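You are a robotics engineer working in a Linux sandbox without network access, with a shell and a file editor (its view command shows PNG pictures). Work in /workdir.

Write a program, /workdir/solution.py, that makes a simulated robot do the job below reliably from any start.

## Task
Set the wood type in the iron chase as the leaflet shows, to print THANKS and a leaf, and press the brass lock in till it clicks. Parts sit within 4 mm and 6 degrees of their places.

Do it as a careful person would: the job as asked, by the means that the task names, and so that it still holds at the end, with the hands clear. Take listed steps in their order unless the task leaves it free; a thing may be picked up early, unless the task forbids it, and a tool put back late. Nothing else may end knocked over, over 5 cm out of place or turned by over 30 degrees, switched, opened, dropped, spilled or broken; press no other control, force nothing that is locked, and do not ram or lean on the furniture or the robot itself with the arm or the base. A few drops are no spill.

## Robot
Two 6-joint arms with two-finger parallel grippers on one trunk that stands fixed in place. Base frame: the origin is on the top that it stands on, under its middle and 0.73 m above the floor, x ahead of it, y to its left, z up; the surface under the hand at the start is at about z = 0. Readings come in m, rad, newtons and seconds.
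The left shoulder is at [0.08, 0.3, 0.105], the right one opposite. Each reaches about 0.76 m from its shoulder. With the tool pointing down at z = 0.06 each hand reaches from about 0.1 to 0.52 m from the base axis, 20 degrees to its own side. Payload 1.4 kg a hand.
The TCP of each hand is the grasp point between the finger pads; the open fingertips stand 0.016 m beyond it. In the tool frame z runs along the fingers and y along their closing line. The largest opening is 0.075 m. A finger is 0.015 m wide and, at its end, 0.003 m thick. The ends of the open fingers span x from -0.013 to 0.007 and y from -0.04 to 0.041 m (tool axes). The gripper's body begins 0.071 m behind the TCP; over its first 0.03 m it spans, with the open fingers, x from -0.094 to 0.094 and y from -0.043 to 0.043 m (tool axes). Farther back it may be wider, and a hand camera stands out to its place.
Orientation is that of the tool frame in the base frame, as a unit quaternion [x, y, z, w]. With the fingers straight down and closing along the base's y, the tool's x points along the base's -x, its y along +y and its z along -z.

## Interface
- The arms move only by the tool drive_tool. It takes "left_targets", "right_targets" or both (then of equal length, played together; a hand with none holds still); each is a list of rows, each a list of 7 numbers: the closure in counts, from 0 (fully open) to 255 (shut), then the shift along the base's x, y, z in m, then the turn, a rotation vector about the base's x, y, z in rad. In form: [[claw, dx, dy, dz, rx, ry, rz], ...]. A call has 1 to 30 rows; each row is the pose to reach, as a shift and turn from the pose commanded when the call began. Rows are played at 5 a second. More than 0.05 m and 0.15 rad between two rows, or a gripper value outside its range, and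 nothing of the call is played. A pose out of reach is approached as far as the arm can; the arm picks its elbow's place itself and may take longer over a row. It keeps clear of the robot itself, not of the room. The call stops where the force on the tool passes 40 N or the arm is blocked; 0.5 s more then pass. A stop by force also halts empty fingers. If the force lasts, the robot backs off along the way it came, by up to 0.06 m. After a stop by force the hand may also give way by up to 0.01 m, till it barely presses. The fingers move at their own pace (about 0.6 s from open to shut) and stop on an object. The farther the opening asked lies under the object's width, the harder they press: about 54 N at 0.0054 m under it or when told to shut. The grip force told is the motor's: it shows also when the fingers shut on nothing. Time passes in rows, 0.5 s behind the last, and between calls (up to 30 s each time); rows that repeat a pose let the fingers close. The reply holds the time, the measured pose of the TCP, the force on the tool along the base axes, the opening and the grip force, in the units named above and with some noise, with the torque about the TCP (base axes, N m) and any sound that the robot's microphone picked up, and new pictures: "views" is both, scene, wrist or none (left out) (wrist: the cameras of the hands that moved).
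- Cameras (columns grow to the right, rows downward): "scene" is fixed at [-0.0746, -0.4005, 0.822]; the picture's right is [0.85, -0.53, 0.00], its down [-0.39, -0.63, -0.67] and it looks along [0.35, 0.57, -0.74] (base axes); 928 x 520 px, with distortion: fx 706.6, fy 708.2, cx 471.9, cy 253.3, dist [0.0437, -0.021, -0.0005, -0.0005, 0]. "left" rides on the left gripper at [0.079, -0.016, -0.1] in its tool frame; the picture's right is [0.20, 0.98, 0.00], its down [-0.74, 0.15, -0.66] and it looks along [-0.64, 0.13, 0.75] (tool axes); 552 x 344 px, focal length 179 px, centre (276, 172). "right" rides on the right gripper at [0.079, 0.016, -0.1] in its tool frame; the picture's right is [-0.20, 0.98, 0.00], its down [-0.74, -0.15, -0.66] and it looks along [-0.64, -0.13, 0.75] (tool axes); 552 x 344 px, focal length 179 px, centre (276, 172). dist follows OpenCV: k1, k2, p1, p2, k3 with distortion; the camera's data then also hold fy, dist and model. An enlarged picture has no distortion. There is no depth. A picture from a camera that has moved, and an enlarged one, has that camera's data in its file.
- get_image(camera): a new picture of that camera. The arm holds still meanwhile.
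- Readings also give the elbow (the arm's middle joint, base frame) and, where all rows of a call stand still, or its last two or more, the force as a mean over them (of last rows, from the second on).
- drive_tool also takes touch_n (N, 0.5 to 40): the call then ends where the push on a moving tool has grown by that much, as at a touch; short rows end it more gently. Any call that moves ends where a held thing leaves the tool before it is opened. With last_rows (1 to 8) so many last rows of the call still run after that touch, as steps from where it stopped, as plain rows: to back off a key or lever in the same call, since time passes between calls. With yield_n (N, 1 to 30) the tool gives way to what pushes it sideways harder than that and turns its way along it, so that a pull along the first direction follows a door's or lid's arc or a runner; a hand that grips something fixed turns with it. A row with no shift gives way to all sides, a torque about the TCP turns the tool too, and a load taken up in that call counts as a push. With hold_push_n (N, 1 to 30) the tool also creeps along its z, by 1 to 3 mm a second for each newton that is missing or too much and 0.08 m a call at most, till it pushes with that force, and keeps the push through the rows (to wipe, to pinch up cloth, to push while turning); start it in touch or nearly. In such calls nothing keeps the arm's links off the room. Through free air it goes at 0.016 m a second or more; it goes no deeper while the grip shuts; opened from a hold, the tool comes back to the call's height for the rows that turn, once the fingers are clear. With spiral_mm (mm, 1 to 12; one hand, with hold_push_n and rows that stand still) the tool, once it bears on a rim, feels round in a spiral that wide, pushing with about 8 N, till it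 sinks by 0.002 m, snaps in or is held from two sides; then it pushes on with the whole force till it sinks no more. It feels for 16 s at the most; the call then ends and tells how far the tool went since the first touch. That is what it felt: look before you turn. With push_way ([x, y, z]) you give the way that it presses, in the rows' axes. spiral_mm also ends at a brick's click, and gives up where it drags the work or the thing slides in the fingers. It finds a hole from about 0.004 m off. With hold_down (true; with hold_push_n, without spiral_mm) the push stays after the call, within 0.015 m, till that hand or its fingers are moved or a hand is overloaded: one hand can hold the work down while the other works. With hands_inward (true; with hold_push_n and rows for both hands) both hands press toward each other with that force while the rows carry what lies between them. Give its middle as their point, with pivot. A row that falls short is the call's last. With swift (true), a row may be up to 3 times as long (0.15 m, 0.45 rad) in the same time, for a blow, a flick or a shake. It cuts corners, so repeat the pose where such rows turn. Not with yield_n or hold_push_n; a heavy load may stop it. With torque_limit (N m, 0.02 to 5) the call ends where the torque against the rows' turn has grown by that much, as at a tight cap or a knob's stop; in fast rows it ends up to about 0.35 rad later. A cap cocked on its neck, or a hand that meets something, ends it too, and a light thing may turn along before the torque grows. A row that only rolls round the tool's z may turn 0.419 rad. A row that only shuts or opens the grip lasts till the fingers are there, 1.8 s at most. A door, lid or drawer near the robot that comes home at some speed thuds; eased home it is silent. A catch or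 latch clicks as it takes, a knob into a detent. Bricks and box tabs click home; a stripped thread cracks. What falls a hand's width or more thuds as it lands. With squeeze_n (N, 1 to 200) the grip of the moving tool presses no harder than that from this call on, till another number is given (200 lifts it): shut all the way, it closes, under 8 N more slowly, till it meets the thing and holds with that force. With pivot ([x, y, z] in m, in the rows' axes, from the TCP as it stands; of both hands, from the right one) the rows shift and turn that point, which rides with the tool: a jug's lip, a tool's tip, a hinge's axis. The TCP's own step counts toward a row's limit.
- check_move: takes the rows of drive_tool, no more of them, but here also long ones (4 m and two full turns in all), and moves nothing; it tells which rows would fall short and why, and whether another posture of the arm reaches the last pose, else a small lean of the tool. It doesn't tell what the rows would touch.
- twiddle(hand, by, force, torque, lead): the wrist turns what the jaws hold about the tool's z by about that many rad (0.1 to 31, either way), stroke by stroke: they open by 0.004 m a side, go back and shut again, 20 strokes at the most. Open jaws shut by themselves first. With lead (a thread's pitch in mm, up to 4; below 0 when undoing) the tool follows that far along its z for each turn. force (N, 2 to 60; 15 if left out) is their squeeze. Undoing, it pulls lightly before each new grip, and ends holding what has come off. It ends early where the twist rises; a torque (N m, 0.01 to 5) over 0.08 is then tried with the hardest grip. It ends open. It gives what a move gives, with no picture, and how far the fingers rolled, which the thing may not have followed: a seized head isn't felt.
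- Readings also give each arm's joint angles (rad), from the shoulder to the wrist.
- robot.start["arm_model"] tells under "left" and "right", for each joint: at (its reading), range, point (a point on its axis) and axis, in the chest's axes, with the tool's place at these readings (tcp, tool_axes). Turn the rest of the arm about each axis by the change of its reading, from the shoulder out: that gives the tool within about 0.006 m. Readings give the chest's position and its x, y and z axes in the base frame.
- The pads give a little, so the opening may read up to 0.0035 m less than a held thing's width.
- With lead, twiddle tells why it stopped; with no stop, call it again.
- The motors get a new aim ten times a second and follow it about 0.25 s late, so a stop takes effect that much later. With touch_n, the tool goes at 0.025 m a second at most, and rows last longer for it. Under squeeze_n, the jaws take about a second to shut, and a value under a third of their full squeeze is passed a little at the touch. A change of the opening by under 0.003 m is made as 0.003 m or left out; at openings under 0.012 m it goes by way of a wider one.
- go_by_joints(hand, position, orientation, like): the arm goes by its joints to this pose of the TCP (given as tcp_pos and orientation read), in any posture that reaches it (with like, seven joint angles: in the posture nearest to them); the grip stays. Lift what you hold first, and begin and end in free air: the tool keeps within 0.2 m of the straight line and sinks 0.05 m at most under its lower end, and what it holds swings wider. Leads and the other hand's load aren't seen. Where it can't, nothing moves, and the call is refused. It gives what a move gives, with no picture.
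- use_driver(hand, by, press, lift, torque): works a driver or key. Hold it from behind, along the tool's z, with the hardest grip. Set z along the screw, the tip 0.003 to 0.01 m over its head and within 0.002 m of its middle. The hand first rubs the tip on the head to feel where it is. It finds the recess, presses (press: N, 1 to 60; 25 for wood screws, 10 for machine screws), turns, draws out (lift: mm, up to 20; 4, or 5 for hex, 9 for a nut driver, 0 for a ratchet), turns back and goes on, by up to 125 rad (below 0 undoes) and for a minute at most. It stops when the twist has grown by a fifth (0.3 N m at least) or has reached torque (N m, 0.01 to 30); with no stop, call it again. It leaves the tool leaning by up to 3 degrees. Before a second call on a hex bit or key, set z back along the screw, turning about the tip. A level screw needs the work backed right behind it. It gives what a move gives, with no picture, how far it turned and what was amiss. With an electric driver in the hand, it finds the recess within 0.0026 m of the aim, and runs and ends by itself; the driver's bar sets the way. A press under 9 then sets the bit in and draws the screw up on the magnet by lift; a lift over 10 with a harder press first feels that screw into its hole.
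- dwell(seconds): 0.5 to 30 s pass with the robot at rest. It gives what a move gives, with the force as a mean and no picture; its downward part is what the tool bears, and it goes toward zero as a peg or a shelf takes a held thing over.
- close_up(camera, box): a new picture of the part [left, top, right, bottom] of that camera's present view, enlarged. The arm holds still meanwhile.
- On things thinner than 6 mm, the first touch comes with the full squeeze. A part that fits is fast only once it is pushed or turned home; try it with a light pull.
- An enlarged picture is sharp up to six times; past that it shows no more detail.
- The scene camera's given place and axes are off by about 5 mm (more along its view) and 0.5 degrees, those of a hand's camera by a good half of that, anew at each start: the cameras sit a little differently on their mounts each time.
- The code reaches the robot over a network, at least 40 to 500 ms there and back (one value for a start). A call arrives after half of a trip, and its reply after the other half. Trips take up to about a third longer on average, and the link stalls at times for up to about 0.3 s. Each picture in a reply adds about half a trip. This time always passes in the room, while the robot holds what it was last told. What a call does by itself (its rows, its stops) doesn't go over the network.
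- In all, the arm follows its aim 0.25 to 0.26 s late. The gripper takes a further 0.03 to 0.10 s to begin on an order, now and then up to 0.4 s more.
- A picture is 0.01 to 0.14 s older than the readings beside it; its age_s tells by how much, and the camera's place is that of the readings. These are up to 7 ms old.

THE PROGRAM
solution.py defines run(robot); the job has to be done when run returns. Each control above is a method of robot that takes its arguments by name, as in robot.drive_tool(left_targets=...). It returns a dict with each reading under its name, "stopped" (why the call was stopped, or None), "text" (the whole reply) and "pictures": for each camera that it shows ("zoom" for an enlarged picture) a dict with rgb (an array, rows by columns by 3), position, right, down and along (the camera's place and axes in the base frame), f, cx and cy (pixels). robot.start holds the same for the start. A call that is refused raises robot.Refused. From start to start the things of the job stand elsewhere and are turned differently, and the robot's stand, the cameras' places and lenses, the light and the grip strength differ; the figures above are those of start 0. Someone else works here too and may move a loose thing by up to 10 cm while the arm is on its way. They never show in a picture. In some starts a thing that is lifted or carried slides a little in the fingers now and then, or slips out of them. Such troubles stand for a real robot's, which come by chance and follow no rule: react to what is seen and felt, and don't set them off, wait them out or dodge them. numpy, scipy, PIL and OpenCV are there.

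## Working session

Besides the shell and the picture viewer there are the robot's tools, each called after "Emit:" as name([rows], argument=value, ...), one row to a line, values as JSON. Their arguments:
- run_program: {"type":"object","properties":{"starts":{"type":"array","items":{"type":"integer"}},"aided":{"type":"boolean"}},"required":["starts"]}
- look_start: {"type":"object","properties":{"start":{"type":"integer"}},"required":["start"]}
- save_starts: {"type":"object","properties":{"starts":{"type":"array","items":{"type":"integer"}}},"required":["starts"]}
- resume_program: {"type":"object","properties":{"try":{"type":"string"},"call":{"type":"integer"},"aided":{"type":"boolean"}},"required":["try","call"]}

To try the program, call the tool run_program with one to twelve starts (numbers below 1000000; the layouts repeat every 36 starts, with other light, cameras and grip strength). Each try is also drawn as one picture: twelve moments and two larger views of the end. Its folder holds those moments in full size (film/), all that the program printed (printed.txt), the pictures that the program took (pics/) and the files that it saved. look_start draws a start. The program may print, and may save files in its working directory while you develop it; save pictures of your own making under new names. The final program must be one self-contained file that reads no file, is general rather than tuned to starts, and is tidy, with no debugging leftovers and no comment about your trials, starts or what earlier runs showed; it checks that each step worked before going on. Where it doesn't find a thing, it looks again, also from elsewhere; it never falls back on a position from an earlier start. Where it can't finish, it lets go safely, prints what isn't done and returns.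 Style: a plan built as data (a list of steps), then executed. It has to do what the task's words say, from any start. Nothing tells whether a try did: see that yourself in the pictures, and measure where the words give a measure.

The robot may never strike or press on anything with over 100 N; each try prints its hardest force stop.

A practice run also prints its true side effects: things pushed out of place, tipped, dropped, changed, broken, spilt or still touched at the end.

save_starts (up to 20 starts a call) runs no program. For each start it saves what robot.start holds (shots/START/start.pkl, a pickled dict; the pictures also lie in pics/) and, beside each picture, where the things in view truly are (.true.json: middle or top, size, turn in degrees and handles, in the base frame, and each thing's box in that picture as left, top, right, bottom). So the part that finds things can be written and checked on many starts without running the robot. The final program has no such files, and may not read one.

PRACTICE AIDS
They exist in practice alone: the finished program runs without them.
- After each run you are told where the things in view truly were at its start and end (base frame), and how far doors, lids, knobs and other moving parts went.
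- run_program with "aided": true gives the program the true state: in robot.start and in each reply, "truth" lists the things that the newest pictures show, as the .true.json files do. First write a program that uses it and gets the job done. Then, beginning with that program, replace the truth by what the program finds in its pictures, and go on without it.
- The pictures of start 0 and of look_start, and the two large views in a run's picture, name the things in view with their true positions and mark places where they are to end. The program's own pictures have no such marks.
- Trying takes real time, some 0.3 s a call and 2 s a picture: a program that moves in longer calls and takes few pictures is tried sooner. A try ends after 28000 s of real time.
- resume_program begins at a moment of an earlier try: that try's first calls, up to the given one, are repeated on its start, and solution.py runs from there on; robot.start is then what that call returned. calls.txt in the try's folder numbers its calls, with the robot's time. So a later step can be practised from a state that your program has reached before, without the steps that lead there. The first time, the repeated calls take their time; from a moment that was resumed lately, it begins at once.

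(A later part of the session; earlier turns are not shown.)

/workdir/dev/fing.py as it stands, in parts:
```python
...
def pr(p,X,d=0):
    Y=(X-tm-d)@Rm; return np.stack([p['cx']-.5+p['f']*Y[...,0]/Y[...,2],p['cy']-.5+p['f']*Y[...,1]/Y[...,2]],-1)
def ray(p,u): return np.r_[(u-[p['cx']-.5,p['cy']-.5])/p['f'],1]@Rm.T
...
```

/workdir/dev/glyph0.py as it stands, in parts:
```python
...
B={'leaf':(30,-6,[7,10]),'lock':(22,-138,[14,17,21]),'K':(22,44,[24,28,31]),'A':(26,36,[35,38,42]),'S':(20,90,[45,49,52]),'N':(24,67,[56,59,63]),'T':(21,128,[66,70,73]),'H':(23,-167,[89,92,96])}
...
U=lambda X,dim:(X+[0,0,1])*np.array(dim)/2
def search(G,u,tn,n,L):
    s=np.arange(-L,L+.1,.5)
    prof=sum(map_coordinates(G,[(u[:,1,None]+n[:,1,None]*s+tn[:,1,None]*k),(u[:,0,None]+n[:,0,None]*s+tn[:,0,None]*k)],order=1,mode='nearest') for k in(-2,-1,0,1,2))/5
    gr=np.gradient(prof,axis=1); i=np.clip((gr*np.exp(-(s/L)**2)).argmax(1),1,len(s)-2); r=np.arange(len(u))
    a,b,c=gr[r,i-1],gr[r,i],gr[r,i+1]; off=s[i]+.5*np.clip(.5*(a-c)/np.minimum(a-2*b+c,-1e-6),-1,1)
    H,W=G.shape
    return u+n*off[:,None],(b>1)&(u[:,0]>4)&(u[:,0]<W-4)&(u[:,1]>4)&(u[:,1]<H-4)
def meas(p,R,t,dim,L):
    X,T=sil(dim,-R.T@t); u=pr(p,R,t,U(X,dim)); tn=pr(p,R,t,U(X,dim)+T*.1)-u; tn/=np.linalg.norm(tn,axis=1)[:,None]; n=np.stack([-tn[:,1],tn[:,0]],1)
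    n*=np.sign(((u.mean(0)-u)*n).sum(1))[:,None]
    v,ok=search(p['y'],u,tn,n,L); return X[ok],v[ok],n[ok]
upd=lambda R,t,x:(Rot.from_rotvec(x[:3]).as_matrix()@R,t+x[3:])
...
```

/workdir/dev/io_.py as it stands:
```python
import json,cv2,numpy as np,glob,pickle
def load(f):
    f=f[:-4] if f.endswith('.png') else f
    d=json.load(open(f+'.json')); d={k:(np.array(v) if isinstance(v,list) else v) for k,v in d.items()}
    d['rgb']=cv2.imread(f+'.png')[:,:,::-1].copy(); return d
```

```bash
cd /workdir; cat > dev/fing2.py <<'EOF'
from fing import *
C={};S={}
for i,o in((77,75),(79,43),(82,34)):
    p=load('runs/004_start0/pics/%03d_zoom'%i); g=cv2.resize(gaussian_filter(p['rgb'].astype(np.float32).mean(2),.6),None,fx=4,fy=4,interpolation=cv2.INTER_CUBIC)
    thr=np.where(np.arange(g.shape[1])<1100,135,88)[None]
    m=(g<thr).astype(np.uint8); m[:480]=0; m[:,2000:]=0; m[1000:]=0
    cs=sorted(cv2.findContours(m,cv2.RETR_EXTERNAL,cv2.CHAIN_APPROX_NONE)[0],key=cv2.contourArea)[-2:]; cs.sort(key=lambda c:c[:,0,0].mean())
    for k,c in enumerate(cs):
        a=(cv2.approxPolyDP(c,3.5,True)[:,0]+.5)/4-.5
        if o==75: S[k]=(p,a); print(k,np.round(a).astype(int).tolist()[:16])
        c=(c[:,0]+.5)/4-.5; top=c[:,1].min(); c=c[c[:,1]<top+3]; C[o,k]=(p,np.array([c[:,0].mean(),top]))
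AP={}
for k,sg in((0,-1),(1,1)):
    r=least_squares(lambda x:np.concatenate([pr(C[o,k][0],x+[0,sg*o/2,0])-C[o,k][1] for o in(75,43,34)]),np.zeros(3)); print('apex',k,r.x,r.fun); AP[k]=r.x
# coarse silhouettes, run 006 (montage px)
pa=load('runs/006_start18/pics/004_zoom'); pb=load('runs/006_start18/pics/008_zoom')
pts={-1:[((177,45),(214,52)),((158,71),(199,79)),((58,141),(124,150)),((38,166),(116,178)),((75,232),(120,226)),((148,222),(191,221)),((177,73),(214,80))],
 1:[((311,69),(278,63)),((334,104),(294,99)),((402,174),(351,167)),((433,226),(377,225)),((296,200),(261,197)),((303,86),(271,81))]}
for sg,L in pts.items():
    for a,b in L:
        r=least_squares(lambda x:np.r_[pr(pa,x+[0,sg*37.5,0])-np.array(a)*1.15,pr(pb,x+[0,sg*16.9,0])-np.array(b)*1.15],np.array([10,0,-10.])); print(sg,r.x,np.abs(r.fun).max().round(1))
pickle.dump((S,AP),open('dev/fing2.pkl','wb'))
EOF
cd /workdir; PYTHONPATH=dev python3 dev/fing2.py
```

```text
Traceback (most recent call last):
  File "/workdir/dev/fing2.py", line 1, in <module>
    from fing import *
  File "/workdir/dev/fing.py", line 2, in <module>
    from io_ import *
  File "/workdir/dev/io_.py", line 1, in <module>
    import json,cv2,numpy as np,glob,pickle
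ModuleNotFoundError: No module named 'cv2'
```

```bash
cd /workdir; python3 dev/fing2.py
```

```text
left [ 78.8  -16.39 -99.68 -34.39 -27.95  74.7 ] [0.4  0.36 0.16 0.06 0.07 0.06]
right [ 78.98  16.41 -99.98 -29.52 -36.28  96.82] [0.45 0.53 0.13 0.07 0.07 0.06]
0 [[140, 135], [134, 131], [129, 132], [78, 191], [0, 247], [0, 249], [125, 249], [139, 173]]
1 [[429, 186], [415, 216], [411, 249], [480, 249], [440, 187], [435, 185]]
apex 0 [ 7.98 -2.54 16.45] [-0.06  0.02  0.25  0.   -0.2  -0.02]
apex 1 [ 6.97  0.86 17.81] [ 0.03 -0.03 -0.12 -0.02  0.09  0.04]
-1 [ 9.63  0.19 12.24] 0.3
-1 [ 4.3  -5.2  -6.84] 0.8
-1 [  6.89 -24.42 -54.28] 0.9
-1 [ 11.35 -21.8  -65.99] 2.5
-1 [-57.8  -32.25 -59.3 ] 5.2
-1 [-47.68   1.95 -56.94] 2.4
-1 [-1.72  2.6   1.73] 0.6
1 [ 9.86  4.   11.9 ] 0.1
1 [ 11.51   7.33 -19.52] 0.7
1 [ 14.6   20.57 -56.13] 0.6
1 [  9.6   26.08 -72.25] 2.2
1 [-43.89   4.38 -42.29] 0.2
1 [-1.65  2.96  9.14] 0.2
```

```bash
cd /workdir; cat > dev/glyph1.py <<'EOF'
from glyph0 import *
out=pickle.load(open('dev/glyph0.pkl','rb'))
def rect(k,i,z):
    p,R,t,_=out[k][1][i]; xs,ys=np.meshgrid(np.arange(-17,17,.05)+.025,np.arange(17,-17,-.05)-.025); u=pr(p,R,t,np.stack([xs,ys,xs*0+z],-1)).astype(np.float32)
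    f=gaussian_filter(cv2.remap(p['rgb'],u[...,0],u[...,1],cv2.INTER_CUBIC).astype(np.float32),(2,2,0)); return f
def mask(f):
    y=(f[...,1]-f[...,2])/(f[...,1]+25); ink=(y<.12)|(f[...,1]<45); n,lab,st,c=cv2.connectedComponentsWithStats(ink.astype(np.uint8)); return lab==lab[340,340]
px=lambda L:(np.array(L,float)-120)*[.1417,-.1417]
G={'K':[px([(58,30),(97,30),(152,100),(152,30),(186,30),(186,208),(152,208),(152,152),(138,134),(97,208),(57,208),(113,104)])],
'A':[px([(99,30),(143,30),(197,208),(162,208),(151,171),(90,171),(79,208),(44,208)]),px([(121,70),(100,138),(141,138)])],
'N':[px([(40,31),(74,31),(74,147),(160,31),(200,31),(200,208),(166,208),(166,92),(80,208),(40,208)])],
'T':[px([(58,32),(182,32),(182,65),(137,65),(137,209),(103,209),(103,65),(58,65)])],
'H':[np.array([(-9.5,12.5),(-4.7,12.5),(-4.7,2.4),(4.7,2.4),(4.7,12.5),(9.5,12.5),(9.5,-12.5),(4.7,-12.5),(4.7,-2.4),(-4.7,-2.4),(-4.7,-12.5),(-9.5,-12.5)])]}
for k,m,eps in(('S',mask(rect('S',1,22.3)),3.5),('leaf',mask(rect('leaf',0,23.3))&mask(rect('leaf',0,21)),5)):
    c=max(cv2.findContours(m.astype(np.uint8),cv2.RETR_EXTERNAL,cv2.CHAIN_APPROX_NONE)[0],key=cv2.contourArea)
    a=cv2.approxPolyDP(c,eps,True)[::-1,0]; G[k]=[(a+.5-340)*[.05,-.05]]; print(k,len(a))
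area=lambda a:np.sum(a[:,0]*np.roll(a[:,1],-1)-a[:,1]*np.roll(a[:,0],-1))/2
for k in G: print(k,[round(area(a)) for a in G[k]])
def gs(polys,eye,z0=21,z1=23.3):
    I=[];S=[];Z=[];o=0
    for a in polys:
        for i in range(len(a)):
            j=(i+1)%len(a); d=a[j]-a[i]; l=np.linalg.norm(d); n=max(2,int(l/.4)); m=np.array([-d[1],d[0]])
            for s in (np.arange(n)+.5)/n:
                if min(s,1-s)*l<min(.35,l*.24): continue
                I.append((o+i,o+j)); S.append(s); Z.append(z0 if m@(eye[:2]-a[i])>0 else z1)
        o+=len(a)
    return np.array(I),np.array(S),np.array(Z)
gx=lambda v,I,S,Z:np.c_[v[I[:,0]]*(1-S[:,None])+v[I[:,1]]*S[:,None],Z]
ims=[]
for k in G:
    dim,V=out[k]; dim=np.array([B[k][0],32,21.]); polys=G[k]; cnt=np.cumsum([len(a) for a in polys])[:-1]; v0=np.vstack(polys); v=v0.copy()
    if k=='S': V=V[:2]
    for w in V:
        f=w[0]['rgb'].astype(float); w[0]['w']=gaussian_filter(f[...,1]*1.25+f[...,0]*.3-f[...,2],.8)
    for L in (9,6,4,3):
        MB=[meas(w[0],w[1],w[2],dim,L) for w in V]; MG=[]
        for p,R,t,_ in V:
            I,S,Z=gs(np.split(v,cnt),-R.T@t); X=gx(v,I,S,Z); u=pr(p,R,t,X); tn=pr(p,R,t,gx(v,I,S+.01,Z))-u; tn/=np.linalg.norm(tn,axis=1)[:,None]; n=np.stack([tn[:,1],-tn[:,0]],1)
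            im=np.zeros(p['w'].shape,np.uint8)
            for z in np.linspace(21,23.3,12):
                t_=im*0; cv2.fillPoly(t_,[np.round(pr(p,R,t,np.c_[a,np.full(len(a),z)])*16).astype(np.int32) for a in np.split(v,cnt)],1,shift=4); im|=t_
            top=im*0; cv2.fillPoly(top,[np.round(pr(p,R,t,U(np.array([[1,1,1],[1,-1,1],[-1,-1,1],[-1,1,1]]),dim))).astype(np.int32)],1)
            e=u+n*3; free=(map_coordinates(im,[e[:,1],e[:,0]],order=0)==0)&(map_coordinates(top,[e[:,1],e[:,0]],order=0)==1)
            q,ok=search(p['w'],u,tn,n,L); ok&=free; MG.append((I[ok],S[ok],Z[ok],q[ok],n[ok]))
        nv=v.size
        def res(x):
            vv=x[:nv].reshape(-1,2); o=[(vv-v0).ravel()*.7]
            for i,(w,m,g) in enumerate(zip(V,MB,MG)):
                R,t=upd(w[1],w[2],x[nv+6*i:nv+6*i+6]); o+=[((pr(w[0],R,t,U(m[0],dim))-m[1])*m[2]).sum(1),((pr(w[0],R,t,gx(vv,*g[:3]))-g[3])*g[4]).sum(1)]
            return np.concatenate(o)
        s=least_squares(res,np.r_[v.ravel(),np.zeros(6*len(V))],loss='cauchy',f_scale=max(.7,L/4),max_nfev=20); v=s.x[:nv].reshape(-1,2)
        for i,w in enumerate(V): w[1],w[2]=upd(w[1],w[2],s.x[nv+6*i:nv+6*i+6])
    G[k]=np.split(v,cnt); print(k,np.median(abs(s.fun)).round(2),[np.round(a,1).tolist() for a in G[k]] if k not in('S','leaf') else '')
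    i={'leaf':0,'N':0}.get(k,1); im=rect(k,i,23.3)[:,:,::-1].astype(np.uint8).copy()
    cv2.polylines(im,[np.round(a*[20,-20]+340).astype(np.int32) for a in G[k]],True,(0,255,0))
    if k=='S': cv2.polylines(im,[np.round(a*[-20,20]+340).astype(np.int32) for a in G[k]],True,(255,0,0))
    if k in('S','leaf'): ims.append(im)
pickle.dump(G,open('dev/glyph1.pkl','wb')); cv2.imwrite('m.png',np.hstack(ims))
EOF
python3 dev/glyph1.py
```

```text
S 49
leaf 69
K [-273]
A [-299, 28]
N [-368]
T [-180]
H [-285]
S [-235]
leaf [-540]
K 0.17 [[[-9.0, 12.5], [-3.0, 12.6], [4.5, 3.2], [4.5, 12.5], [9.3, 12.6], [9.3, -12.6], [4.5, -12.7], [4.5, -4.7], [2.2, -1.7], [-3.7, -12.7], [-9.1, -12.7], [-1.0, 2.4]]]
A 0.21 [[[-3.2, 12.9], [3.4, 13.0], [11.3, -12.5], [6.3, -12.6], [4.6, -7.2], [-4.5, -7.2], [-6.2, -12.6], [-11.2, -12.6]], [[0.1, 7.6], [-3.0, -2.5], [3.2, -2.5]]]
N 0.17 [[[-10.1, 12.6], [-5.4, 12.6], [-5.4, -4.3], [5.0, 12.6], [10.1, 12.6], [10.2, -12.7], [5.4, -12.7], [5.4, 4.3], [-5.0, -12.7], [-10.1, -12.7]]]
T 0.15 [[[-8.7, 12.6], [8.6, 12.6], [8.6, 8.2], [2.3, 8.3], [2.4, -12.6], [-2.4, -12.6], [-2.4, 8.3], [-8.7, 8.3]]]
H 0.19 [[[-9.6, 12.7], [-5.0, 12.7], [-5.0, 2.4], [4.9, 2.4], [5.0, 12.7], [9.6, 12.7], [9.6, -12.7], [4.9, -12.6], [4.9, -2.3], [-5.0, -2.3], [-5.1, -12.6], [-9.7, -12.6]]]
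S 0.18 
leaf 0.23 
```

View /workdir/m.png

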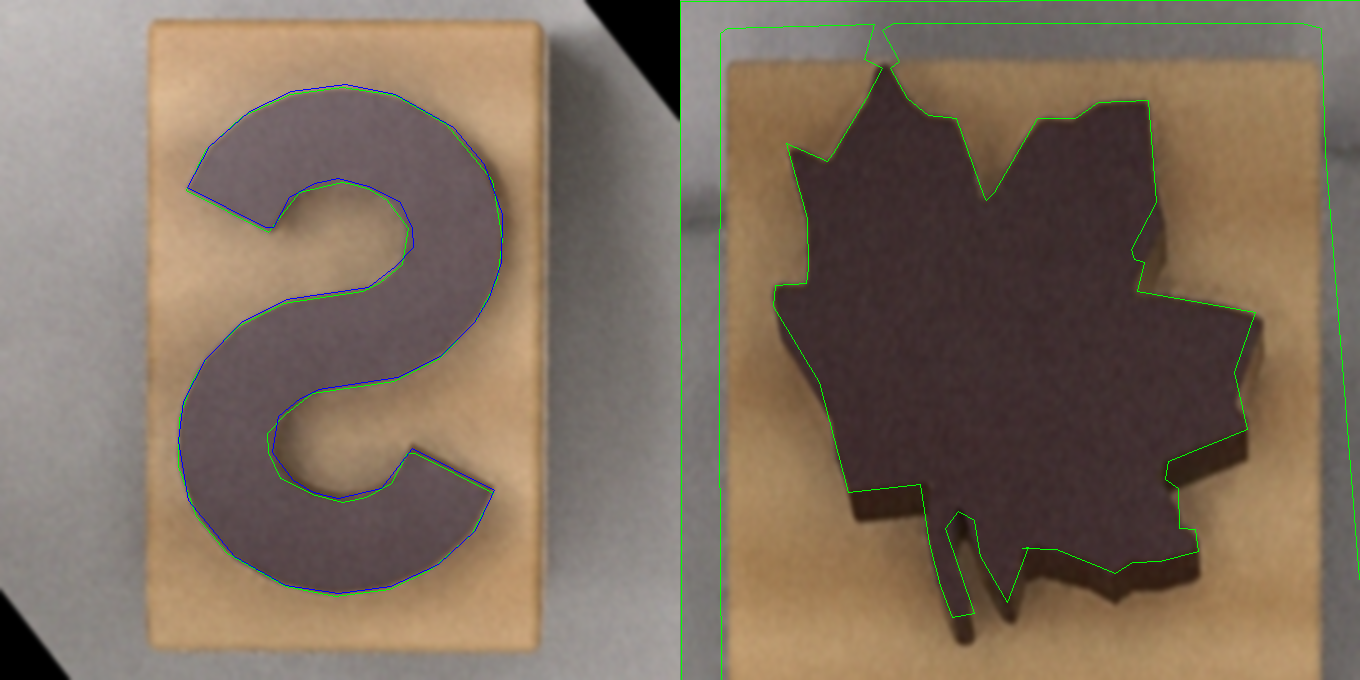

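```bash
cd /workdir; python3 - <<'EOF'
import pickle,numpy as np,sys
sys.path.insert(0,'dev')
G=pickle.load(open('dev/glyph1.pkl','rb'))
a=G['S'][0]; print(np.round(a,1).tolist())
L=np.array([(886,65),(908,98),(928,115),(957,119),(987,200),(1037,119),(1075,118),(1098,103),(1148,100),(1157,202),(1132,250),(1138,291),(1255,313),(1235,373),(1247,429),(1169,462),(1180,528),(1198,551),(1115,573),(1057,549),(1028,548),(1007,602),(981,555),(974,520),(950,522),(974,613),(953,617),(930,545),(920,485),(848,492),(820,383),(773,305),(775,286),(807,283),(807,217),(787,144),(828,161)])
print(' '.join('%g,%g'%(round(x,1),round(y,1)) for x,y in (L-[1020,340])*[.05,-.05]))
from fing import *
S,AP=pickle.load(open('dev/fing2.pkl','rb'))
p=S[0][0]
def bp(u,z,o): d=ray(p,np.array(u,float)); X=tm+d*(z-tm[2])/d[2]; return np.round(X-[0,o,0],1).tolist()
print([bp(u,z,-37.5) for u,z in (((125,249),-13),((139,173),6),((140,135),16.5),((134,131),16.5),((129,132),16.5),((78,191),-5),((0,247),-30))])
print([bp(u,z,37.5) for u,z in (((411,249),3),((415,216),10),((429,186),17),((435,185),17),((440,187),17),((480,249),-5))])
EOF
```

```text
[[2.8, 12.2], [5.3, 10.8], [7.6, 8.0], [8.1, 5.0], [7.8, 3.0], [6.8, 0.9], [5.0, -0.9], [2.7, -2.0], [-1.4, -2.7], [-2.8, -3.7], [-3.7, -4.6], [-3.6, -5.6], [-3.0, -6.9], [-1.4, -7.7], [0.1, -8.1], [1.3, -7.8], [2.6, -7.1], [3.4, -5.6], [3.8, -5.6], [7.6, -7.6], [6.5, -9.7], [4.6, -11.4], [2.4, -12.4], [-0.3, -12.8], [-2.8, -12.3], [-5.7, -10.7], [-7.2, -8.8], [-8.1, -6.3], [-8.1, -3.9], [-7.5, -2.2], [-6.7, -0.9], [-5.0, 0.8], [-2.8, 1.9], [1.1, 2.5], [2.0, 2.9], [3.1, 3.8], [3.4, 5.6], [2.3, 7.0], [1.4, 7.6], [0.8, 7.8], [0.1, 7.9], [-2.1, 7.4], [-3.6, 5.4], [-7.7, 7.5], [-7.6, 7.8], [-6.7, 9.5], [-4.9, 11.2], [-2.5, 12.3], [0.1, 12.7]]
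-6.7,13.8 -5.6,12.1 -4.6,11.2 -3.2,11 -1.6,7 0.8,11 2.8,11.1 3.9,11.9 6.4,12 6.8,6.9 5.6,4.5 5.9,2.4 11.8,1.4 10.8,-1.6 11.4,-4.4 7.4,-6.1 8,-9.4 8.9,-10.6 4.8,-11.6 1.8,-10.5 0.4,-10.4 -0.6,-13.1 -2,-10.8 -2.3,-9 -3.5,-9.1 -2.3,-13.6 -3.4,-13.8 -4.5,-10.2 -5,-7.2 -8.6,-7.6 -10,-2.2 -12.4,1.8 -12.2,2.7 -10.6,2.8 -10.6,6.2 -11.6,9.8 -9.6,9
left [ 78.8  -16.39 -99.68 -34.39 -27.95  74.7 ] [0.4  0.36 0.16 0.06 0.07 0.06]
right [ 78.98  16.41 -99.98 -29.52 -36.28  96.82] [0.45 0.53 0.13 0.07 0.07 0.06]
[[-3.5, 2.3, -13.0], [3.5, 1.2, 6.0], [7.2, -0.8, 16.5], [8.1, -2.3, 16.5], [7.5, -3.4, 16.5], [4.0, -9.5, -5.0], [8.8, -15.2, -30.0]]
[[-3.8, -4.4, 3.0], [1.7, -4.0, 10.0], [7.0, -0.8, 17.0], [7.6, 0.7, 17.0], [7.3, 2.2, 17.0], [6.0, 7.8, -5.0]]
```

```bash
cd /workdir; cat > src/p1.py <<'EOF'
"""Set wood type in the iron chase as the leaflet shows, and press the brass lock home.

The arms' readings are off by several degrees, so every grasp and every insertion is steered by
the hand cameras: models of the parts are fitted to the pictures, and each fit also teaches the
hand where it truly is.  Lengths are in metres, poses are 4 x 4 matrices in the base frame.
"""
from dataclasses import dataclass

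import cv2
import numpy as np
from scipy.ndimage import map_coordinates, maximum_filter
from scipy.spatial.transform import Rotation

MM = 1e-3
DEG = np.pi / 180

# The job: each step is (action, part).  The row is built from the chase's far end to its pin.
PLAN = [
    ("survey", None),
    ("set", "leaf"), ("set", "S"), ("set", "K"),
    ("set", "N"), ("set", "A"),
    ("set", "H"), ("set", "T"),
    ("inspect", None),
    ("lock", "lock"),
    ("inspect", None),
]


# ---------------------------------------------------------------------------------------------
# Poses
# ---------------------------------------------------------------------------------------------

def frame(rotation=np.eye(3), position=(0, 0, 0)):
    pose = np.eye(4)
    pose[:3, :3], pose[:3, 3] = rotation, position
    return pose


def rotation(vector):
    return cv2.Rodrigues(np.asarray(vector, float))[0]


def turn(x=0.0, y=0.0, z=0.0):
    return frame(rotation((x, y, z)))


def shift(x=0.0, y=0.0, z=0.0):
    return frame(position=(x, y, z))


def inverse(pose):
    return frame(pose[:3, :3].T, -pose[:3, :3].T @ pose[:3, 3])


def carry(pose, points):
    return np.asarray(points) @ pose[:3, :3].T + pose[:3, 3]


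def moved(pose, twist):
    """The pose turned about its own origin by twist[:3] and shifted by twist[3:] (base axes)."""
    return frame(rotation(twist[:3]) @ pose[:3, :3], pose[:3, 3] + twist[3:])


def twist_between(start, goal):
    spin = Rotation.from_matrix(goal[:3, :3] @ start[:3, :3].T).as_rotvec()
    return np.r_[spin, goal[:3, 3] - start[:3, 3]]


def lever(offset):
    """Turns a twist about one point into the same twist about the point `offset` from it."""
    matrix = np.eye(6)
    matrix[3:, :3] = np.cross(np.eye(3), offset).T
    return matrix


def spread(angles, lengths):
    """The covariance of a twist with these standard deviations."""
    return np.diag(np.r_[np.broadcast_to(angles, 3), np.broadcast_to(lengths, 3)] ** 2)


def wrap(angle):
    return (angle + np.pi) % (2 * np.pi) - np.pi


def yaw_of(pose):
    return np.arctan2(pose[1, 0], pose[0, 0])


def tilt_of(pose):
    return np.arccos(np.clip(pose[2, 2], -1, 1))


def grid(*axes):
    return np.stack(np.meshgrid(*axes, indexing="ij"), -1).reshape(-1, len(axes))


def millimetres(text):
    return np.array([[float(n) for n in point.split(",")] for point in text.split()]) * MM


# ---------------------------------------------------------------------------------------------
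# Models of the things
# ---------------------------------------------------------------------------------------------

GREY, IRON, IRON_TOP, INK, WOOD = range(5)
LIGHTNESS = np.array([1.0, 0.0, 0.2, 0.15, 0.75])

DEPTH = 32 * MM             # every part, across the chase
TYPE_HIGH = 23.3 * MM
FLOOR = 12 * MM             # the pocket's floor and rim above the table
RIM = 23.4 * MM
POCKET = np.array([95.2, 16.85]) * MM
FRAME = np.array([110, 32]) * MM
BED = np.array([113, 36]) * MM
PIN_X = 83.2 * MM

LEAFLET_HALF_WIDTH, LEAFLET_SLANT, LEAFLET_LEAN = 0.21, 0.305, 30 * DEG
# The wood-coloured drawings on the leaflet: left, right, bottom, top on its face.
LEAFLET_PRINT = millimetres("""-65,-182,55,75 166,143,50,86 84,-28,68,88 126,112,116,138
    82,25,184,214 -126,-171,183,217 -23,-72,183,217 -138,-152,248,270 -178,-192,248,270
    -77,-90,248,270 -36,-52,248,270""")


class Shape:
    """A rigid thing made of boxes, perhaps with a raised glyph (clockwise outlines) on top."""

    def __init__(self, boxes, glyph=(), spacing=1 * MM):
        self.boxes = [(np.array(low), np.array(high), stuff) for low, high, stuff in boxes]
        self.low = np.min([box[0] for box in self.boxes], axis=0)
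        self.high = np.max([box[1] for box in self.boxes], axis=0)
        self.corners = grid(*zip(self.low, self.high))
        self.glyph = glyph
        lines = []
        for low, high, _ in self.boxes:
            corners = grid(*zip(low, high))
            lines += [(corners[i], corners[i + bit])
                      for i in range(8) for bit in (1, 2, 4) if not i & bit]
        self.points, self.tangents = self.sample(lines, spacing)
        if glyph:
            lines = [(np.r_[a, 0], np.r_[b, 0])
                     for ring in glyph for a, b in zip(ring, np.roll(ring, -1, axis=0))]
            self.glyph_points, self.glyph_tangents = self.sample(lines, 0.8 * spacing)
            self.stencil = np.zeros((400, 400), np.uint8)
            cv2.fillPoly(self.stencil, [np.int32(ring / (0.1 * MM) + 200) for ring in glyph], 1)

    @staticmethod
    def sample(lines, spacing):
        points, tangents = [], []
        for a, b in lines:
            length = np.linalg.norm(b - a)
            count = max(1, int(length / spacing))
            points += [a + (b - a) * (i + 0.5) / count for i in range(count)]
            tangents += [(b - a) / length] * count
        return np.array(points), np.array(tangents)

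    def outline(self, eye):
        """Points and directions of the edges that may show from `eye` (the shape's frame)."""
        if not self.glyph or eye[2] < 2 * TYPE_HIGH:
            return self.points, self.tangents
        points, tangents = self.glyph_points.copy(), self.glyph_tangents
        facing = np.cross(tangents, eye - points)[:, 2] > 0
        points[:, 2] = np.where(facing, self.high[2], TYPE_HIGH)
        return np.vstack([self.points, points]), np.vstack([self.tangents, tangents])

    def cast(self, eye, rays):
        """How far along each ray the shape is met, and what it is made of there."""
        depth, stuff = np.full(len(rays), np.inf), np.full(len(rays), GREY)
        rays = np.where(np.abs(rays) < 1e-9, 1e-9, rays)
        for low, high, material in self.boxes:
            a, b = (low - eye) / rays, (high - eye) / rays
            entries = np.minimum(a, b)
            enter, leave = entries.max(1), np.maximum(a, b).min(1)
            hit = (enter < leave) & (enter > 0) & (enter < depth)
            depth[hit], stuff[hit] = enter[hit], material
            if material == IRON:
                stuff[hit & (entries.argmax(1) == 2)] = IRON_TOP
        for height in np.linspace(self.high[2] + 1e-6, TYPE_HIGH, 5) if self.glyph else ():
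            along = (height - eye[2]) / rays[:, 2]
            cell = np.clip((eye[:2] + rays[:, :2] * along[:, None]) / (0.1 * MM) + 200, 0, 399)
            inked = self.stencil[cell[:, 1].astype(int), cell[:, 0].astype(int)] > 0
            hit = inked & (along > 0) & (along < depth)
            depth[hit], stuff[hit] = along[hit], INK
        return depth, stuff


class Part(Shape):
    """A block.  Its origin is the middle of its foot; x runs along the row, y up the glyph."""

    def __init__(self, name, width, height, symmetric, *outlines):
        self.name, self.width, self.height = name, width * MM, height * MM
        self.symmetric = symmetric
        half = np.array([self.width, DEPTH]) / 2
        super().__init__([((*-half, 0), (*half, self.height), WOOD)],
                         [millimetres(text) for text in outlines])


PARTS = {part.name: part for part in [
    Part("leaf", 30, 21, False,
         """-6.7,13.8 -5.6,12.1 -4.6,11.2 -3.2,11 -1.6,7 0.8,11 2.8,11.1 3.9,11.9 6.4,12 6.8,6.9
         5.6,4.5 5.9,2.4 11.8,1.4 10.8,-1.6 11.4,-4.4 7.4,-6.1 8,-9.4 8.9,-10.6 4.8,-11.6
         1.8,-10.5 0.4,-10.4 -0.6,-13.1 -2,-10.8 -2.3,-9 -3.5,-9.1 -2.3,-13.6 -3.4,-13.8
         -4.5,-10.2 -5,-7.2 -8.6,-7.6 -10,-2.2 -12.4,1.8 -12.2,2.7 -10.6,2.8 -10.6,6.2
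         -11.6,9.8 -9.6,9"""),
    Part("S", 20, 21, True,
         """0.2,12.75 2.8,12.25 5.5,10.8 7.4,8.4 8.1,6 8.05,3.7 6.8,0.9 5,-0.85 2.75,-1.95
         -1.3,-2.6 -2.9,-3.6 -3.55,-5.2 -2.8,-6.9 -1.4,-7.7 0,-8 2.2,-7.35 3.6,-5.5 7.7,-7.55
         6.6,-9.6 4.75,-11.3 2.45,-12.35 -0.2,-12.75 -2.8,-12.25 -5.5,-10.8 -7.4,-8.4 -8.1,-6
         -8.05,-3.7 -6.8,-0.9 -5,0.85 -2.75,1.95 1.3,2.6 2.9,3.6 3.55,5.2 2.8,6.9 1.4,7.7 0,8
         -2.2,7.35 -3.6,5.5 -7.7,7.55 -6.6,9.6 -4.75,11.3 -2.45,12.35"""),
    Part("K", 22, 21, False,
         """-9,12.6 -3,12.6 4.5,3.2 4.5,12.6 9.3,12.6 9.3,-12.6 4.5,-12.6 4.5,-4.7 2.2,-1.7
         -3.7,-12.6 -9.1,-12.6 -1,2.4"""),
    Part("N", 24, 21, True,
         """-10.1,12.6 -5.4,12.6 -5.4,-4.3 5,12.6 10.1,12.6 10.1,-12.6 5.4,-12.6 5.4,4.3
         -5,-12.6 -10.1,-12.6"""),
    Part("A", 25.6, 21, False,
         "-3.3,12.7 3.3,12.7 11.25,-12.6 6.25,-12.6 4.55,-7.2 -4.55,-7.2 -6.25,-12.6 -11.25,-12.6",
         "0,7.5 -3.1,-2.5 3.1,-2.5"),
    Part("H", 23, 21, True,
         """-9.6,12.6 -4.95,12.6 -4.95,2.35 4.95,2.35 4.95,12.6 9.6,12.6 9.6,-12.6 4.95,-12.6
         4.95,-2.35 -4.95,-2.35 -4.95,-12.6 -9.6,-12.6"""),
    Part("T", 21, 21, False,
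         "-8.65,12.6 8.65,12.6 8.65,8.25 2.35,8.25 2.35,-12.6 -2.35,-12.6 -2.35,8.25 -8.65,8.25"),
    Part("lock", 22, 22.5, True),
]}

# The chase's origin is the middle of its foot; x runs along the pocket toward the pin.
CHASE = Shape([
    ((*-BED, 0), (*BED, FLOOR - 2 * MM), IRON),
    ((*-BED, FLOOR - 2 * MM), (*BED, FLOOR), GREY),
    ((-FRAME[0], POCKET[1], FLOOR), (FRAME[0], FRAME[1], RIM), IRON),
    ((-FRAME[0], -FRAME[1], FLOOR), (FRAME[0], -POCKET[1], RIM), IRON),
    ((-FRAME[0], -POCKET[1], FLOOR), (-POCKET[0], POCKET[1], RIM), IRON),
    ((POCKET[0], -POCKET[1], FLOOR), (FRAME[0], POCKET[1], RIM), IRON),
], spacing=1.6 * MM)

# The left hand's fingers as its camera sees them (tool frame, fingers shut), for the finger at
# -y and the one at +y.  The first TIP_POINTS points outline the tip.  The right hand mirrors it.
FINGER_OUTLINES = {
    -1: millimetres("""3.5,1.2,6 7.2,-0.8,16.5 8.1,-2.3,16.5 7.5,-3.4,16.5 4,-9.5,-5
        7,-25,-54 11,-23,-66 -20,-30,-75 -45,2,-57 -3.5,2.3,-13"""),
    1: millimetres("""-3.4,-0.7,17 7,-0.8,17 7.6,0.7,17 7.3,2.2,17 6,7.8,-5
        15,21,-56 10,27,-72 -20,25,-80 -44,2,-45 -10,-0.7,10.7"""),
}
TIP_POINTS = 5
TIP = 16 * MM               # the fingertips beyond the TCP
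WIDEST = 75 * MM
EOF
cat > src/p2.py <<'EOF'


# ---------------------------------------------------------------------------------------------
# Vision
# ---------------------------------------------------------------------------------------------

def camera_pose(picture):
    axes = np.stack([picture["right"], picture["down"], picture["along"]], axis=1)
    return frame(Rotation.from_matrix(axes).as_matrix(), picture["position"])


def white_balance(rgb):
    """Gains that make the room's grey surfaces neutral."""
    pixels = cv2.blur(rgb, (3, 3))[::4, ::4].reshape(-1, 3).astype(np.float32)
    pixels = pixels[(pixels.min(1) > 60) & (pixels.max(1) < 250)]
    if len(pixels) < 100:
        return np.ones(3, np.float32)
    return np.median(pixels[:, 1:2] / pixels, axis=0)


class Lens:
    """A pinhole camera somewhere in the room."""

    def __init__(self, picture, pose):
        self.pose, self.f = pose, picture["f"]
        self.centre = np.array([picture["cx"], picture["cy"]]) - 0.5
        self.size = np.array(picture["rgb"].shape[1::-1])

    @property
    def eye(self):
        return self.pose[:3, 3]

    def project(self, points):
        local = (points - self.eye) @ self.pose[:3, :3]
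        return self.centre + self.f * local[..., :2] / np.maximum(local[..., 2:], 1e-3)

    def rays(self, pixels):
        flat = (pixels - self.centre) / self.f
        return np.c_[flat, np.ones(len(flat))] @ self.pose[:3, :3].T

    def inside(self, pixels, margin=0):
        return np.all((pixels >= margin) & (pixels <= self.size - 1 - margin), axis=-1)

    def box_around(self, points):
        """The close-up box that shows these points, enlarged at most six times."""
        pixels = np.clip(self.project(points), 0, self.size)
        low, high = pixels.min(0), pixels.max(0)
        half = self.size * np.clip(((high - low) / self.size).max(), 1 / 6, 1) / 2
        middle = np.clip((low + high) / 2, half, self.size - half)
        return [float(v) for v in (*(middle - half), *(middle + half))]


class View(Lens):
    """An undistorted picture, split into lightness, yellowness and a wood-or-brass mask."""

    def __init__(self, picture, pose, gains):
        super().__init__(picture, pose)
        smooth = cv2.GaussianBlur(picture["rgb"].astype(np.float32) * gains, (0, 0), 0.8)
        red, green, blue = cv2.split(smooth)
        self.light = (red + green + blue) / 3
        self.yellow = 0.3 * red + 0.7 * green - blue
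        self.level = float(np.percentile(self.light, 70))
        share = (green - blue) / (0.5 * (green + self.level))
        hue = np.clip(4 * (1.9 - red / (green + 5)), 0, 1) * np.clip(20 * (red / (green + 1) - 1), 0, 1)
        self.wood = np.clip((share - 0.08) / 0.08, 0, 1) * hue
        self.colour = (smooth.max(2) - smooth.min(2)) / (0.5 * (self.light + self.level))
        self.clear = np.ones(self.light.shape, np.float32)

    def hide(self, points, margin=0):
        """Marks what lies behind this polygon as not seen."""
        local = carry(inverse(self.pose), points)
        ahead = []
        for a, b in zip(local, np.roll(local, -1, axis=0)):
            ahead += [a] if a[2] > 0.01 else []
            if (a[2] > 0.01) != (b[2] > 0.01):
                ahead.append(a + (b - a) * (0.01 - a[2]) / (b[2] - a[2]))
        if len(ahead) > 2:
            pixels = np.int32(np.clip(self.project(carry(self.pose, ahead)), -3e4, 3e4))
            cv2.fillPoly(self.clear, [pixels], 0)
            if margin >= 1:
                cv2.polylines(self.clear, [pixels], True, 0, int(2 * margin))

    def at(self, image, pixels, outside=0.0):
        return map_coordinates(image, [pixels[..., 1], pixels[..., 0]], order=1, cval=outside)

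    def flatten(self, image, points, outside=0.0):
        """The image on a regular grid of points, smoothed to that grid's pitch."""
        pixels = self.project(points).astype(np.float32)
        seen = self.inside(pixels)[:-1, :-1]
        if seen.any():
            pitch = min(np.median(np.linalg.norm(step, axis=-1)[seen]) for step in
                        (np.diff(pixels, axis=0)[:, :-1], np.diff(pixels, axis=1)[:-1]))
            if pitch > 1.5:
                image = cv2.GaussianBlur(image, (0, 0), 0.4 * pitch)
        return cv2.remap(image, pixels[..., 0], pixels[..., 1], cv2.INTER_LINEAR,
                         borderValue=outside)


def plane(xs, ys, z):
    """Grid points of a level plane; rows follow y and columns x."""
    x, y = np.meshgrid(xs, ys)
    return np.stack([x, y, np.full_like(x, z)], -1)


def cast(bodies, eye, rays):
    depth, stuff = np.full(len(rays), np.inf), np.full(len(rays), GREY)
    for shape, pose in bodies:
        found, material = shape.cast(carry(inverse(pose), eye), rays @ pose[:3, :3])
        nearer = found < depth
        depth[nearer], stuff[nearer] = found[nearer], material[nearer]
    return depth, stuff


class Edges:
    """The edges of a shape that a view should show, and the contrast expected across each."""

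    def __init__(self, view, shape, pose, others=()):
        local, tangents = shape.outline(carry(inverse(pose), view.eye))
        points = carry(pose, local)
        pixels = view.project(points)
        keep = view.inside(pixels, 4) & (view.at(view.clear, pixels) > 0.5)
        local, points, pixels = local[keep], points[keep], pixels[keep]
        along = view.project(points + tangents[keep] @ pose[:3, :3].T * 1e-5) - pixels
        along /= np.linalg.norm(along, axis=1, keepdims=True) + 1e-12
        normal = along[:, ::-1] * [-1, 1]
        rays = np.vstack([points - view.eye, view.rays(pixels + 1.5 * normal),
                          view.rays(pixels - 1.5 * normal)])
        depth, stuff = cast([(shape, pose), *others], view.eye, rays)
        _, ahead, behind = stuff.reshape(3, -1)
        yellow = (ahead == WOOD) * 1.0 - (behind == WOOD)
        light = LIGHTNESS[ahead] - LIGHTNESS[behind]
        faint = (yellow == 0) & (np.abs(light) < 0.4)
        light = np.where(faint, np.sign(light), light * (np.abs(light) > 0.4))
        keep = (depth[:len(local)] > 0.998) & (ahead != behind)
        keep &= ~(faint & ((ahead == INK) | (behind == INK)))
        self.view, self.local, self.pixels = view, local[keep], pixels[keep]
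        self.normal, self.along = normal[keep], along[keep]
        self.light, self.yellow, self.faint = light[keep], yellow[keep], faint[keep]

    def feature(self, pixels, chosen=slice(None)):
        """Rises across each edge, along its normal; the last axis of `pixels` but one is by edge."""
        view = self.view
        pixels = np.clip(pixels, 0, view.size - 1)
        return (self.light[chosen] * view.at(view.light, pixels)
                + self.yellow[chosen] * view.at(view.yellow, pixels))

    def locate(self, reach):
        """Where each edge really is, within `reach` pixels, and whether it was found."""
        steps = np.linspace(-reach, reach, 25)
        line = self.pixels + steps[:, None, None] * self.normal
        profile = sum(self.feature(line + side * self.along) for side in (-1.5, 0, 1.5)) / 3
        slope = np.gradient(profile, steps, axis=0)
        best = (slope * np.exp(-(steps[:, None] / reach) ** 2)).argmax(0)
        peak, index = np.clip(best, 1, len(steps) - 2), np.arange(len(self.local))
        before, top, after = (slope[peak + k, index] for k in (-1, 0, 1))
        nudge = np.clip(0.5 * (before - after) / np.minimum(before - 2 * top + after, -1e-6), -1, 1)
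        offset = steps[peak] + nudge * (steps[1] - steps[0])
        found = (best == peak) & (top > self.view.level * np.where(self.faint, 0.008, 0.015))
        return self.pixels + offset[:, None] * self.normal, found


@dataclass
class Fit:
    pose: np.ndarray
    information: np.ndarray     # what the pictures alone tell about the pose's twist
    support: float              # the share of the expected edges that were found in place
    count: int                  # how many edge points that is


def fit(views, shape, start, covariance, others=(), reaches=(8, 5, 3, 2.5)):
    """Moves a shape from `start` until its edges lie on those in the views."""
    pose, prior = start, np.linalg.inv(covariance)
    for reach in reaches:
        marks = []
        for view in views:
            edges = Edges(view, shape, pose, others)
            targets, found = edges.locate(reach)
            marks.append((edges, targets, found & ~(edges.faint & (reach > 4))))
        for _ in range(4):
            information, pull, hits, total = np.zeros((6, 6)), np.zeros(6), 0, 0
            for edges, targets, found in marks:
                view, points = edges.view, carry(pose, edges.local)
                pixels = view.project(points)
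                miss = ((targets - pixels) * edges.normal).sum(1)
                slant = ((pixels - view.centre) * edges.normal).sum(1)
                depth = (points - view.eye) @ view.pose[:3, 2]
                push = np.c_[view.f * edges.normal, -slant] @ view.pose[:3, :3].T / depth[:, None]
                rows = np.c_[np.cross(points - pose[:3, 3], push), push]
                weight = found / (1 + (miss / (0.25 * reach)) ** 2) ** 2 / (0.5 * reach) ** 2
                information += rows.T @ (rows * weight[:, None])
                pull += rows.T @ (weight * miss)
                hits += int((found & (np.abs(miss) < 1.2) & ~edges.faint).sum())
                total += int((~edges.faint).sum())
            pose = moved(pose, np.linalg.solve(information + prior,
                                               pull + prior @ twist_between(pose, start)))
    return Fit(pose, information, hits / max(total, 1), hits)


def search(view, shape, start, covariance, others=(), width=2 * MM):
    """The pose, among many drawn around `start`, whose edges show the most contrast."""
    edges = Edges(view, shape, start, others)
    chosen = np.flatnonzero(~edges.faint)
    if len(chosen) < 20:
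        return start
    chosen = chosen[::len(chosen) // 130 + 1]
    points = carry(start, edges.local[chosen])
    scale = view.f / np.linalg.norm(points - view.eye, axis=1, keepdims=True)
    strength = view.level * np.where(edges.light[chosen] == 0, 0.15, 0.35)
    random, root = np.random.default_rng(0), np.linalg.cholesky(covariance)
    best = np.zeros((1, 6))
    for count, scatter, gap in ((2500, 1, 1), (900, 0.3, 0.8), (600, 0.12, 0.5), (400, 0.05, 0.3)):
        draws = random.standard_normal((count, 6)) * scatter
        draws = np.vstack([best, best[np.arange(count) % len(best)] + draws])
        twists = (draws @ root.T)[:, None]
        pixels = view.project(points + np.cross(twists[..., :3], points - start[:3, 3])
                              + twists[..., 3:])
        step = edges.normal[chosen] * np.maximum(gap * width * scale, 1.5)
        contrast = edges.feature(pixels + step, chosen) - edges.feature(pixels - step, chosen)
        scores = np.clip(contrast / strength, -1, 1).mean(1) - 0.002 * (draws ** 2).sum(1)
        best = draws[np.argsort(-scores)[:max(3, count // 100)]]
    return moved(start, root @ best[0])


def stamp(part, pose, eye, origin, size):
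    """How a part looks on the level plane through `origin`, in pixels of one millimetre:
    positive for wood, negative for its glyph and its surroundings."""
    def pixels(points):
        world = carry(pose, points)
        flat = eye + (world - eye) * ((origin[2] - eye[2]) / (world[:, 2:] - eye[2]))
        return np.int32(((flat - origin)[:, :2] / MM + size // 2) * 16)

    body, ink = np.zeros((2, size, size), np.uint8)
    cv2.fillConvexPoly(body, cv2.convexHull(pixels(part.corners)), 1, shift=4)
    if part.glyph and carry(inverse(pose), eye)[2] > TYPE_HIGH:
        for height in (part.height + 0.4 * MM, TYPE_HIGH - 0.4 * MM):
            layer = np.zeros((4 * size, 4 * size), np.uint8)
            cv2.fillPoly(layer, [4 * pixels(np.c_[ring, np.full(len(ring), height)]) + 24
                                 for ring in part.glyph], 255, shift=4)
            ink = np.maximum(ink, cv2.resize(layer, (size, size), interpolation=cv2.INTER_AREA))
    rim = cv2.dilate(body, np.ones((7, 7), np.uint8)) - body
    return (body - 0.7 * rim - ink / 127.5).astype(np.float32)


@dataclass
class Sighting:
    part: Part
    pose: np.ndarray
    score: float


def recognise(view, spot, parts, reach=12):
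    """For each of the parts its best match standing within `reach` mm of a spot, best first."""
    size, origin = 56, np.array([spot[0], spot[1], 22 * MM])
    steps = (np.arange(size + 2 * reach) - size // 2 - reach) * MM
    points = plane(origin[0] + steps, origin[1] + steps, origin[2])
    patch = view.flatten((2 * view.wood - 1) * view.clear, points)
    windows = np.lib.stride_tricks.sliding_window_view(patch, (size, size)).reshape(-1, size ** 2)
    sightings = []
    for part in parts:
        poses = [shift(*origin[:2]) @ turn(z=yaw)
                 for yaw in np.arange(0, 180 if part.symmetric else 360, 6) * DEG]
        stamps = np.array([stamp(part, pose, view.eye, origin, size).ravel() for pose in poses])
        scores = windows @ stamps.T / np.abs(stamps).sum(1)
        place, which = np.unravel_index(scores.argmax(), scores.shape)
        row, column = divmod(place, 2 * reach + 1)
        pose = shift((column - reach) * MM, (row - reach) * MM) @ poses[which]
        sightings.append(Sighting(part, pose, float(scores.max())))
    return sorted(sightings, key=lambda sighting: -sighting.score)


TABLE_X, TABLE_Y = np.arange(-0.08, 0.72, 0.002), np.arange(-0.8, 0.9, 0.002)


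def wood_spots(view):
    """Places on the table where something of a block's colour and size shows."""
    wood = view.flatten(view.wood * view.clear, plane(TABLE_X, TABLE_Y, 15 * MM))
    blob = cv2.GaussianBlur(wood, (0, 0), 5) - cv2.GaussianBlur(wood, (0, 0), 16)
    rows, columns = np.nonzero((blob == maximum_filter(blob, 15)) & (blob > 0.1))
    order = np.argsort(-blob[rows, columns])
    return [np.array([TABLE_X[columns[i]], TABLE_Y[rows[i]], 15 * MM]) for i in order]


def chase_guesses(view):
    """Poses where the chase's dark frame around a light pocket matches the view, best first."""
    dark = np.clip(3 - 5 * view.light / view.level, -1, 1) * view.clear
    dark = view.flatten(dark, plane(TABLE_X, TABLE_Y, RIM))
    steps = np.arange(-65, 66) * 0.002
    guesses = []
    for yaw in np.arange(-180, 0, 4) * DEG:
        local = np.abs(plane(steps, steps, 0) @ rotation((0, 0, yaw)))[..., :2]
        pocket, iron, near = ((local < half).all(-1) for half in (POCKET, FRAME, FRAME + 0.025))
        ring, outside = iron & ~pocket, near & ~iron
        pattern = ring / ring.sum() - 0.5 * pocket / pocket.sum() - 0.5 * outside / outside.sum()
        scores = cv2.filter2D(dark, -1, pattern.astype(np.float32), borderType=cv2.BORDER_CONSTANT)
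        row, column = np.unravel_index(scores.argmax(), scores.shape)
        guesses.append((scores.max(), shift(TABLE_X[column], TABLE_Y[row]) @ turn(z=yaw)))
    return [pose for score, pose in sorted(guesses, key=lambda guess: -guess[0])[:3] if score > 0.4]


def leaflet_face(foot):
    """The leaflet's face (x across, y up the board, z into it) from the pose of its foot line."""
    return foot @ turn(y=LEAFLET_LEAN) @ frame(np.array([[0, 0, 1], [1, 0, 0], [0, 1, 0]]))


def find_leaflet(view):
    """The middle of the leaflet's foot line (x pointing behind it) and how well it matched."""
    pitch = 0.004
    across, up = np.arange(-0.8, 0.9, pitch), np.arange(0, LEAFLET_SLANT, pitch)
    board = np.arange(-LEAFLET_HALF_WIDTH, LEAFLET_HALF_WIDTH, pitch)
    pattern = np.zeros((len(up), len(board)), np.float32)
    for left, right, bottom, top in LEAFLET_PRINT:
        pattern[np.ix_((up > bottom) & (up < top), (board < left) & (board > right))] = 1
    pattern = (pattern - cv2.GaussianBlur(pattern, (0, 0), 6)) / pattern.sum()
    wood, best = cv2.GaussianBlur(view.wood * view.clear, (0, 0), 1), (0.0, None)
    for distance, yaw in grid(np.arange(0.25, 0.68, 0.007), np.arange(-24, 25, 3) * DEG):
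        foot = turn(z=yaw) @ shift(x=distance)
        pixels = np.float32(view.project(carry(leaflet_face(foot), plane(across, up, 0))))
        flat = cv2.remap(wood, pixels[..., 0], pixels[..., 1], cv2.INTER_LINEAR)
        scores = cv2.matchTemplate(flat, pattern, cv2.TM_CCORR)[0]
        if scores.max() > best[0]:
            best = scores.max(), foot @ shift(y=across[scores.argmax()] + LEAFLET_HALF_WIDTH)
    return best[1], float(best[0])
EOF
cat > dev/t_survey.py <<'EOF'
import sys,time; sys.path.insert(0,'dev')
from io_ import *
exec(open('src/p1.py').read()+open('src/p2.py').read())
np.set_printoptions(precision=1,suppress=True,linewidth=200)
def truth(s):
    th={}
    for c in ('scene','left','right'):
        for t in json.load(open(f'shots/{s}/pics/000_{c}.true.json'))['things']: th[t['name']]=t
    return th
def und(p):
    K=np.array([[p['f'],0,p['cx']-.5],[0,p['fy'],p['cy']-.5],[0,0,1]]); K2=K.copy(); K2[1,1]=p['f']
    return dict(p,rgb=cv2.undistort(p['rgb'],K,p['dist'],None,K2))
if __name__=='__main__':
  for s in range(20):
    st=pickle.load(open(f'shots/{s}/start.pkl','rb')); p=und(st['pictures']['scene']); th=truth(s)
    t0=time.time(); v=View(p,camera_pose(p),white_balance(p['rgb'])); lf,sc=find_leaflet(v); t1=time.time()
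    c=carry(lf,[.095,0,0]); t=th.get('thanks type leaflet'); o=f"{s} leaf {sc:.2f} {((c[:2]-t['centre'][:2])*1000, round(yaw_of(lf)/DEG-t['yaw']-90)) if t else c[:2]*100}"
    v.hide(carry(leaflet_face(lf),[[.21,0,0],[.21,.305,0],[-.21,.305,0],[-.21,0,0]]))
    g=chase_guesses(v); t2=time.time(); t=th.get('iron chase')
    for G in g[:1]:
        f=fit([v],CHASE,G,spread([.5*DEG,.5*DEG,3*DEG],5*MM),reaches=(4,3,2.5))
        o+=f" chase {(f.pose[:2,3]-t['centre'][:2])*1000 if t else f.pose[:2,3]*100} {yaw_of(f.pose)/DEG:.1f} sup {f.support:.2f}"
    sp=wood_spots(v); d=[min(np.linalg.norm(x[:2]-t['centre'][:2]) for x in sp)*1000 for n,t in th.items() if 'block' in n or 'lock' in n]
    print(o,len(sp),np.round(d).astype(int),f'{t1-t0:.1f} {t2-t1:.1f}')
EOF
python3 dev/t_survey.py
```

```text
0 leaf 0.46 (array([-1.,  3.]), 1) chase [3.7 6.6] -89.7 sup 0.99 11 [15  4  6 10  8  6 11  4] 1.8 0.6
1 leaf 0.45 (array([-8.3, -1.4]), 1) chase [-8.5 -9.6] -87.8 sup 0.51 13 [21  9 14 18 16 13  9 10] 1.8 0.6
2 leaf 0.39 (array([-5.3, 19.4]), 2) chase [-12.3  13.2] -89.7 sup 0.48 31 [14 19 15 18 21 17 17 21] 1.8 0.6
3 leaf 0.29 (array([  3.2, -12.6]), 0) chase [-239.9   -7.4] -110.8 sup 0.11 14 [30 23 31 30 24 26 18] 1.8 0.6
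4 leaf 0.47 (array([13., 19.]), 0) chase [-8.8  4.5] -89.2 sup 0.43 21 [ 8  7 13  7  9 14  9 18] 1.8 0.6
5 leaf 0.35 (array([ -8.5, -14.2]), -1) chase [ -8.2 -20.5] -92.3 sup 0.43 12 [33 20 36 27 25 29 29 24] 1.7 0.6
6 leaf 0.39 (array([ 9., -7.]), -1) chase [ 8.2 -6.4] -90.0 sup 1.00 14 [19 17 15 13 16 13 13  8] 1.8 0.6
7 leaf 0.41 (array([-3.6,  8.5]), 1) chase [-2.8  9.8] -89.8 sup 1.00 17 [ 8  7  9 17 12  7  7  8] 1.9 0.6
8 leaf 0.45 (array([ 9., -8.]), 1) chase [10.8 -4.1] -89.8 sup 1.00 10 [20 11 12 19 16 15 11 11] 1.8 0.6
9 leaf 0.43 [53.4 12.2] chase [-25.8 -14.9] -85.6 sup 0.39 11 [33 29 30 27 28 32 32 28] 1.8 0.6
10 leaf 0.43 (array([ 4.8, -9.4]), 1) chase [28.9 50.5] -90.3 sup 1.00 61 [14  5  4  7  7  7  4] 1.8 0.6
11 leaf 0.45 (array([18., 15.]), 1) chase [6.3 6.9] -89.6 sup 0.99 13 [ 3  1  2  1  1  1  1 11] 1.9 0.6
12 leaf 0.22 (array([-1.8,  2.4]), 1) chase [-9.7  6.9] -94.1 sup 0.33 44 [15 13 11 13 17  8 11  8] 1.9 0.6
13 leaf 0.36 (array([-8.8,  2. ]), 2) chase [-0.6  5.6] -89.5 sup 0.99 17 [16 11 15 11 15 22 14  4] 1.7 0.6
14 leaf 0.31 [58.  11.7] chase [-18.7 -24.7] -90.7 sup 0.53 19 [38 22 30 23 24 36 19 20] 1.8 0.6
15 leaf 0.44 [56.3 13.6] chase [ 7.8 -2.7] -90.0 sup 0.82 18 [5 2 2 4 3 2 2 2] 1.8 0.6
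16 leaf 0.29 (array([7.1, 0.5]), -2) chase [6.8 2.6] -90.4 sup 0.95 35 [12 13  7  6  5  6  6 11] 1.8 0.6
17 leaf 0.43 (array([8.1, 7.3]), 0) chase [8.5 9.3] -90.1 sup 1.00 15 [3 2 2 4 3 3 5 8] 1.7 0.6
18 leaf 0.38 (array([-0.5, -8.4]), 0) chase [-122.2  572.8] -102.9 sup 0.15 16 [33 17 15 24 22 21 27 88] 1.8 0.6
19 leaf 0.47 [56.9  6.6] chase [0.9 2.3] -89.9 sup 1.00 16 [16  7  8  9  8  7  2  3] 1.7 0.6
```

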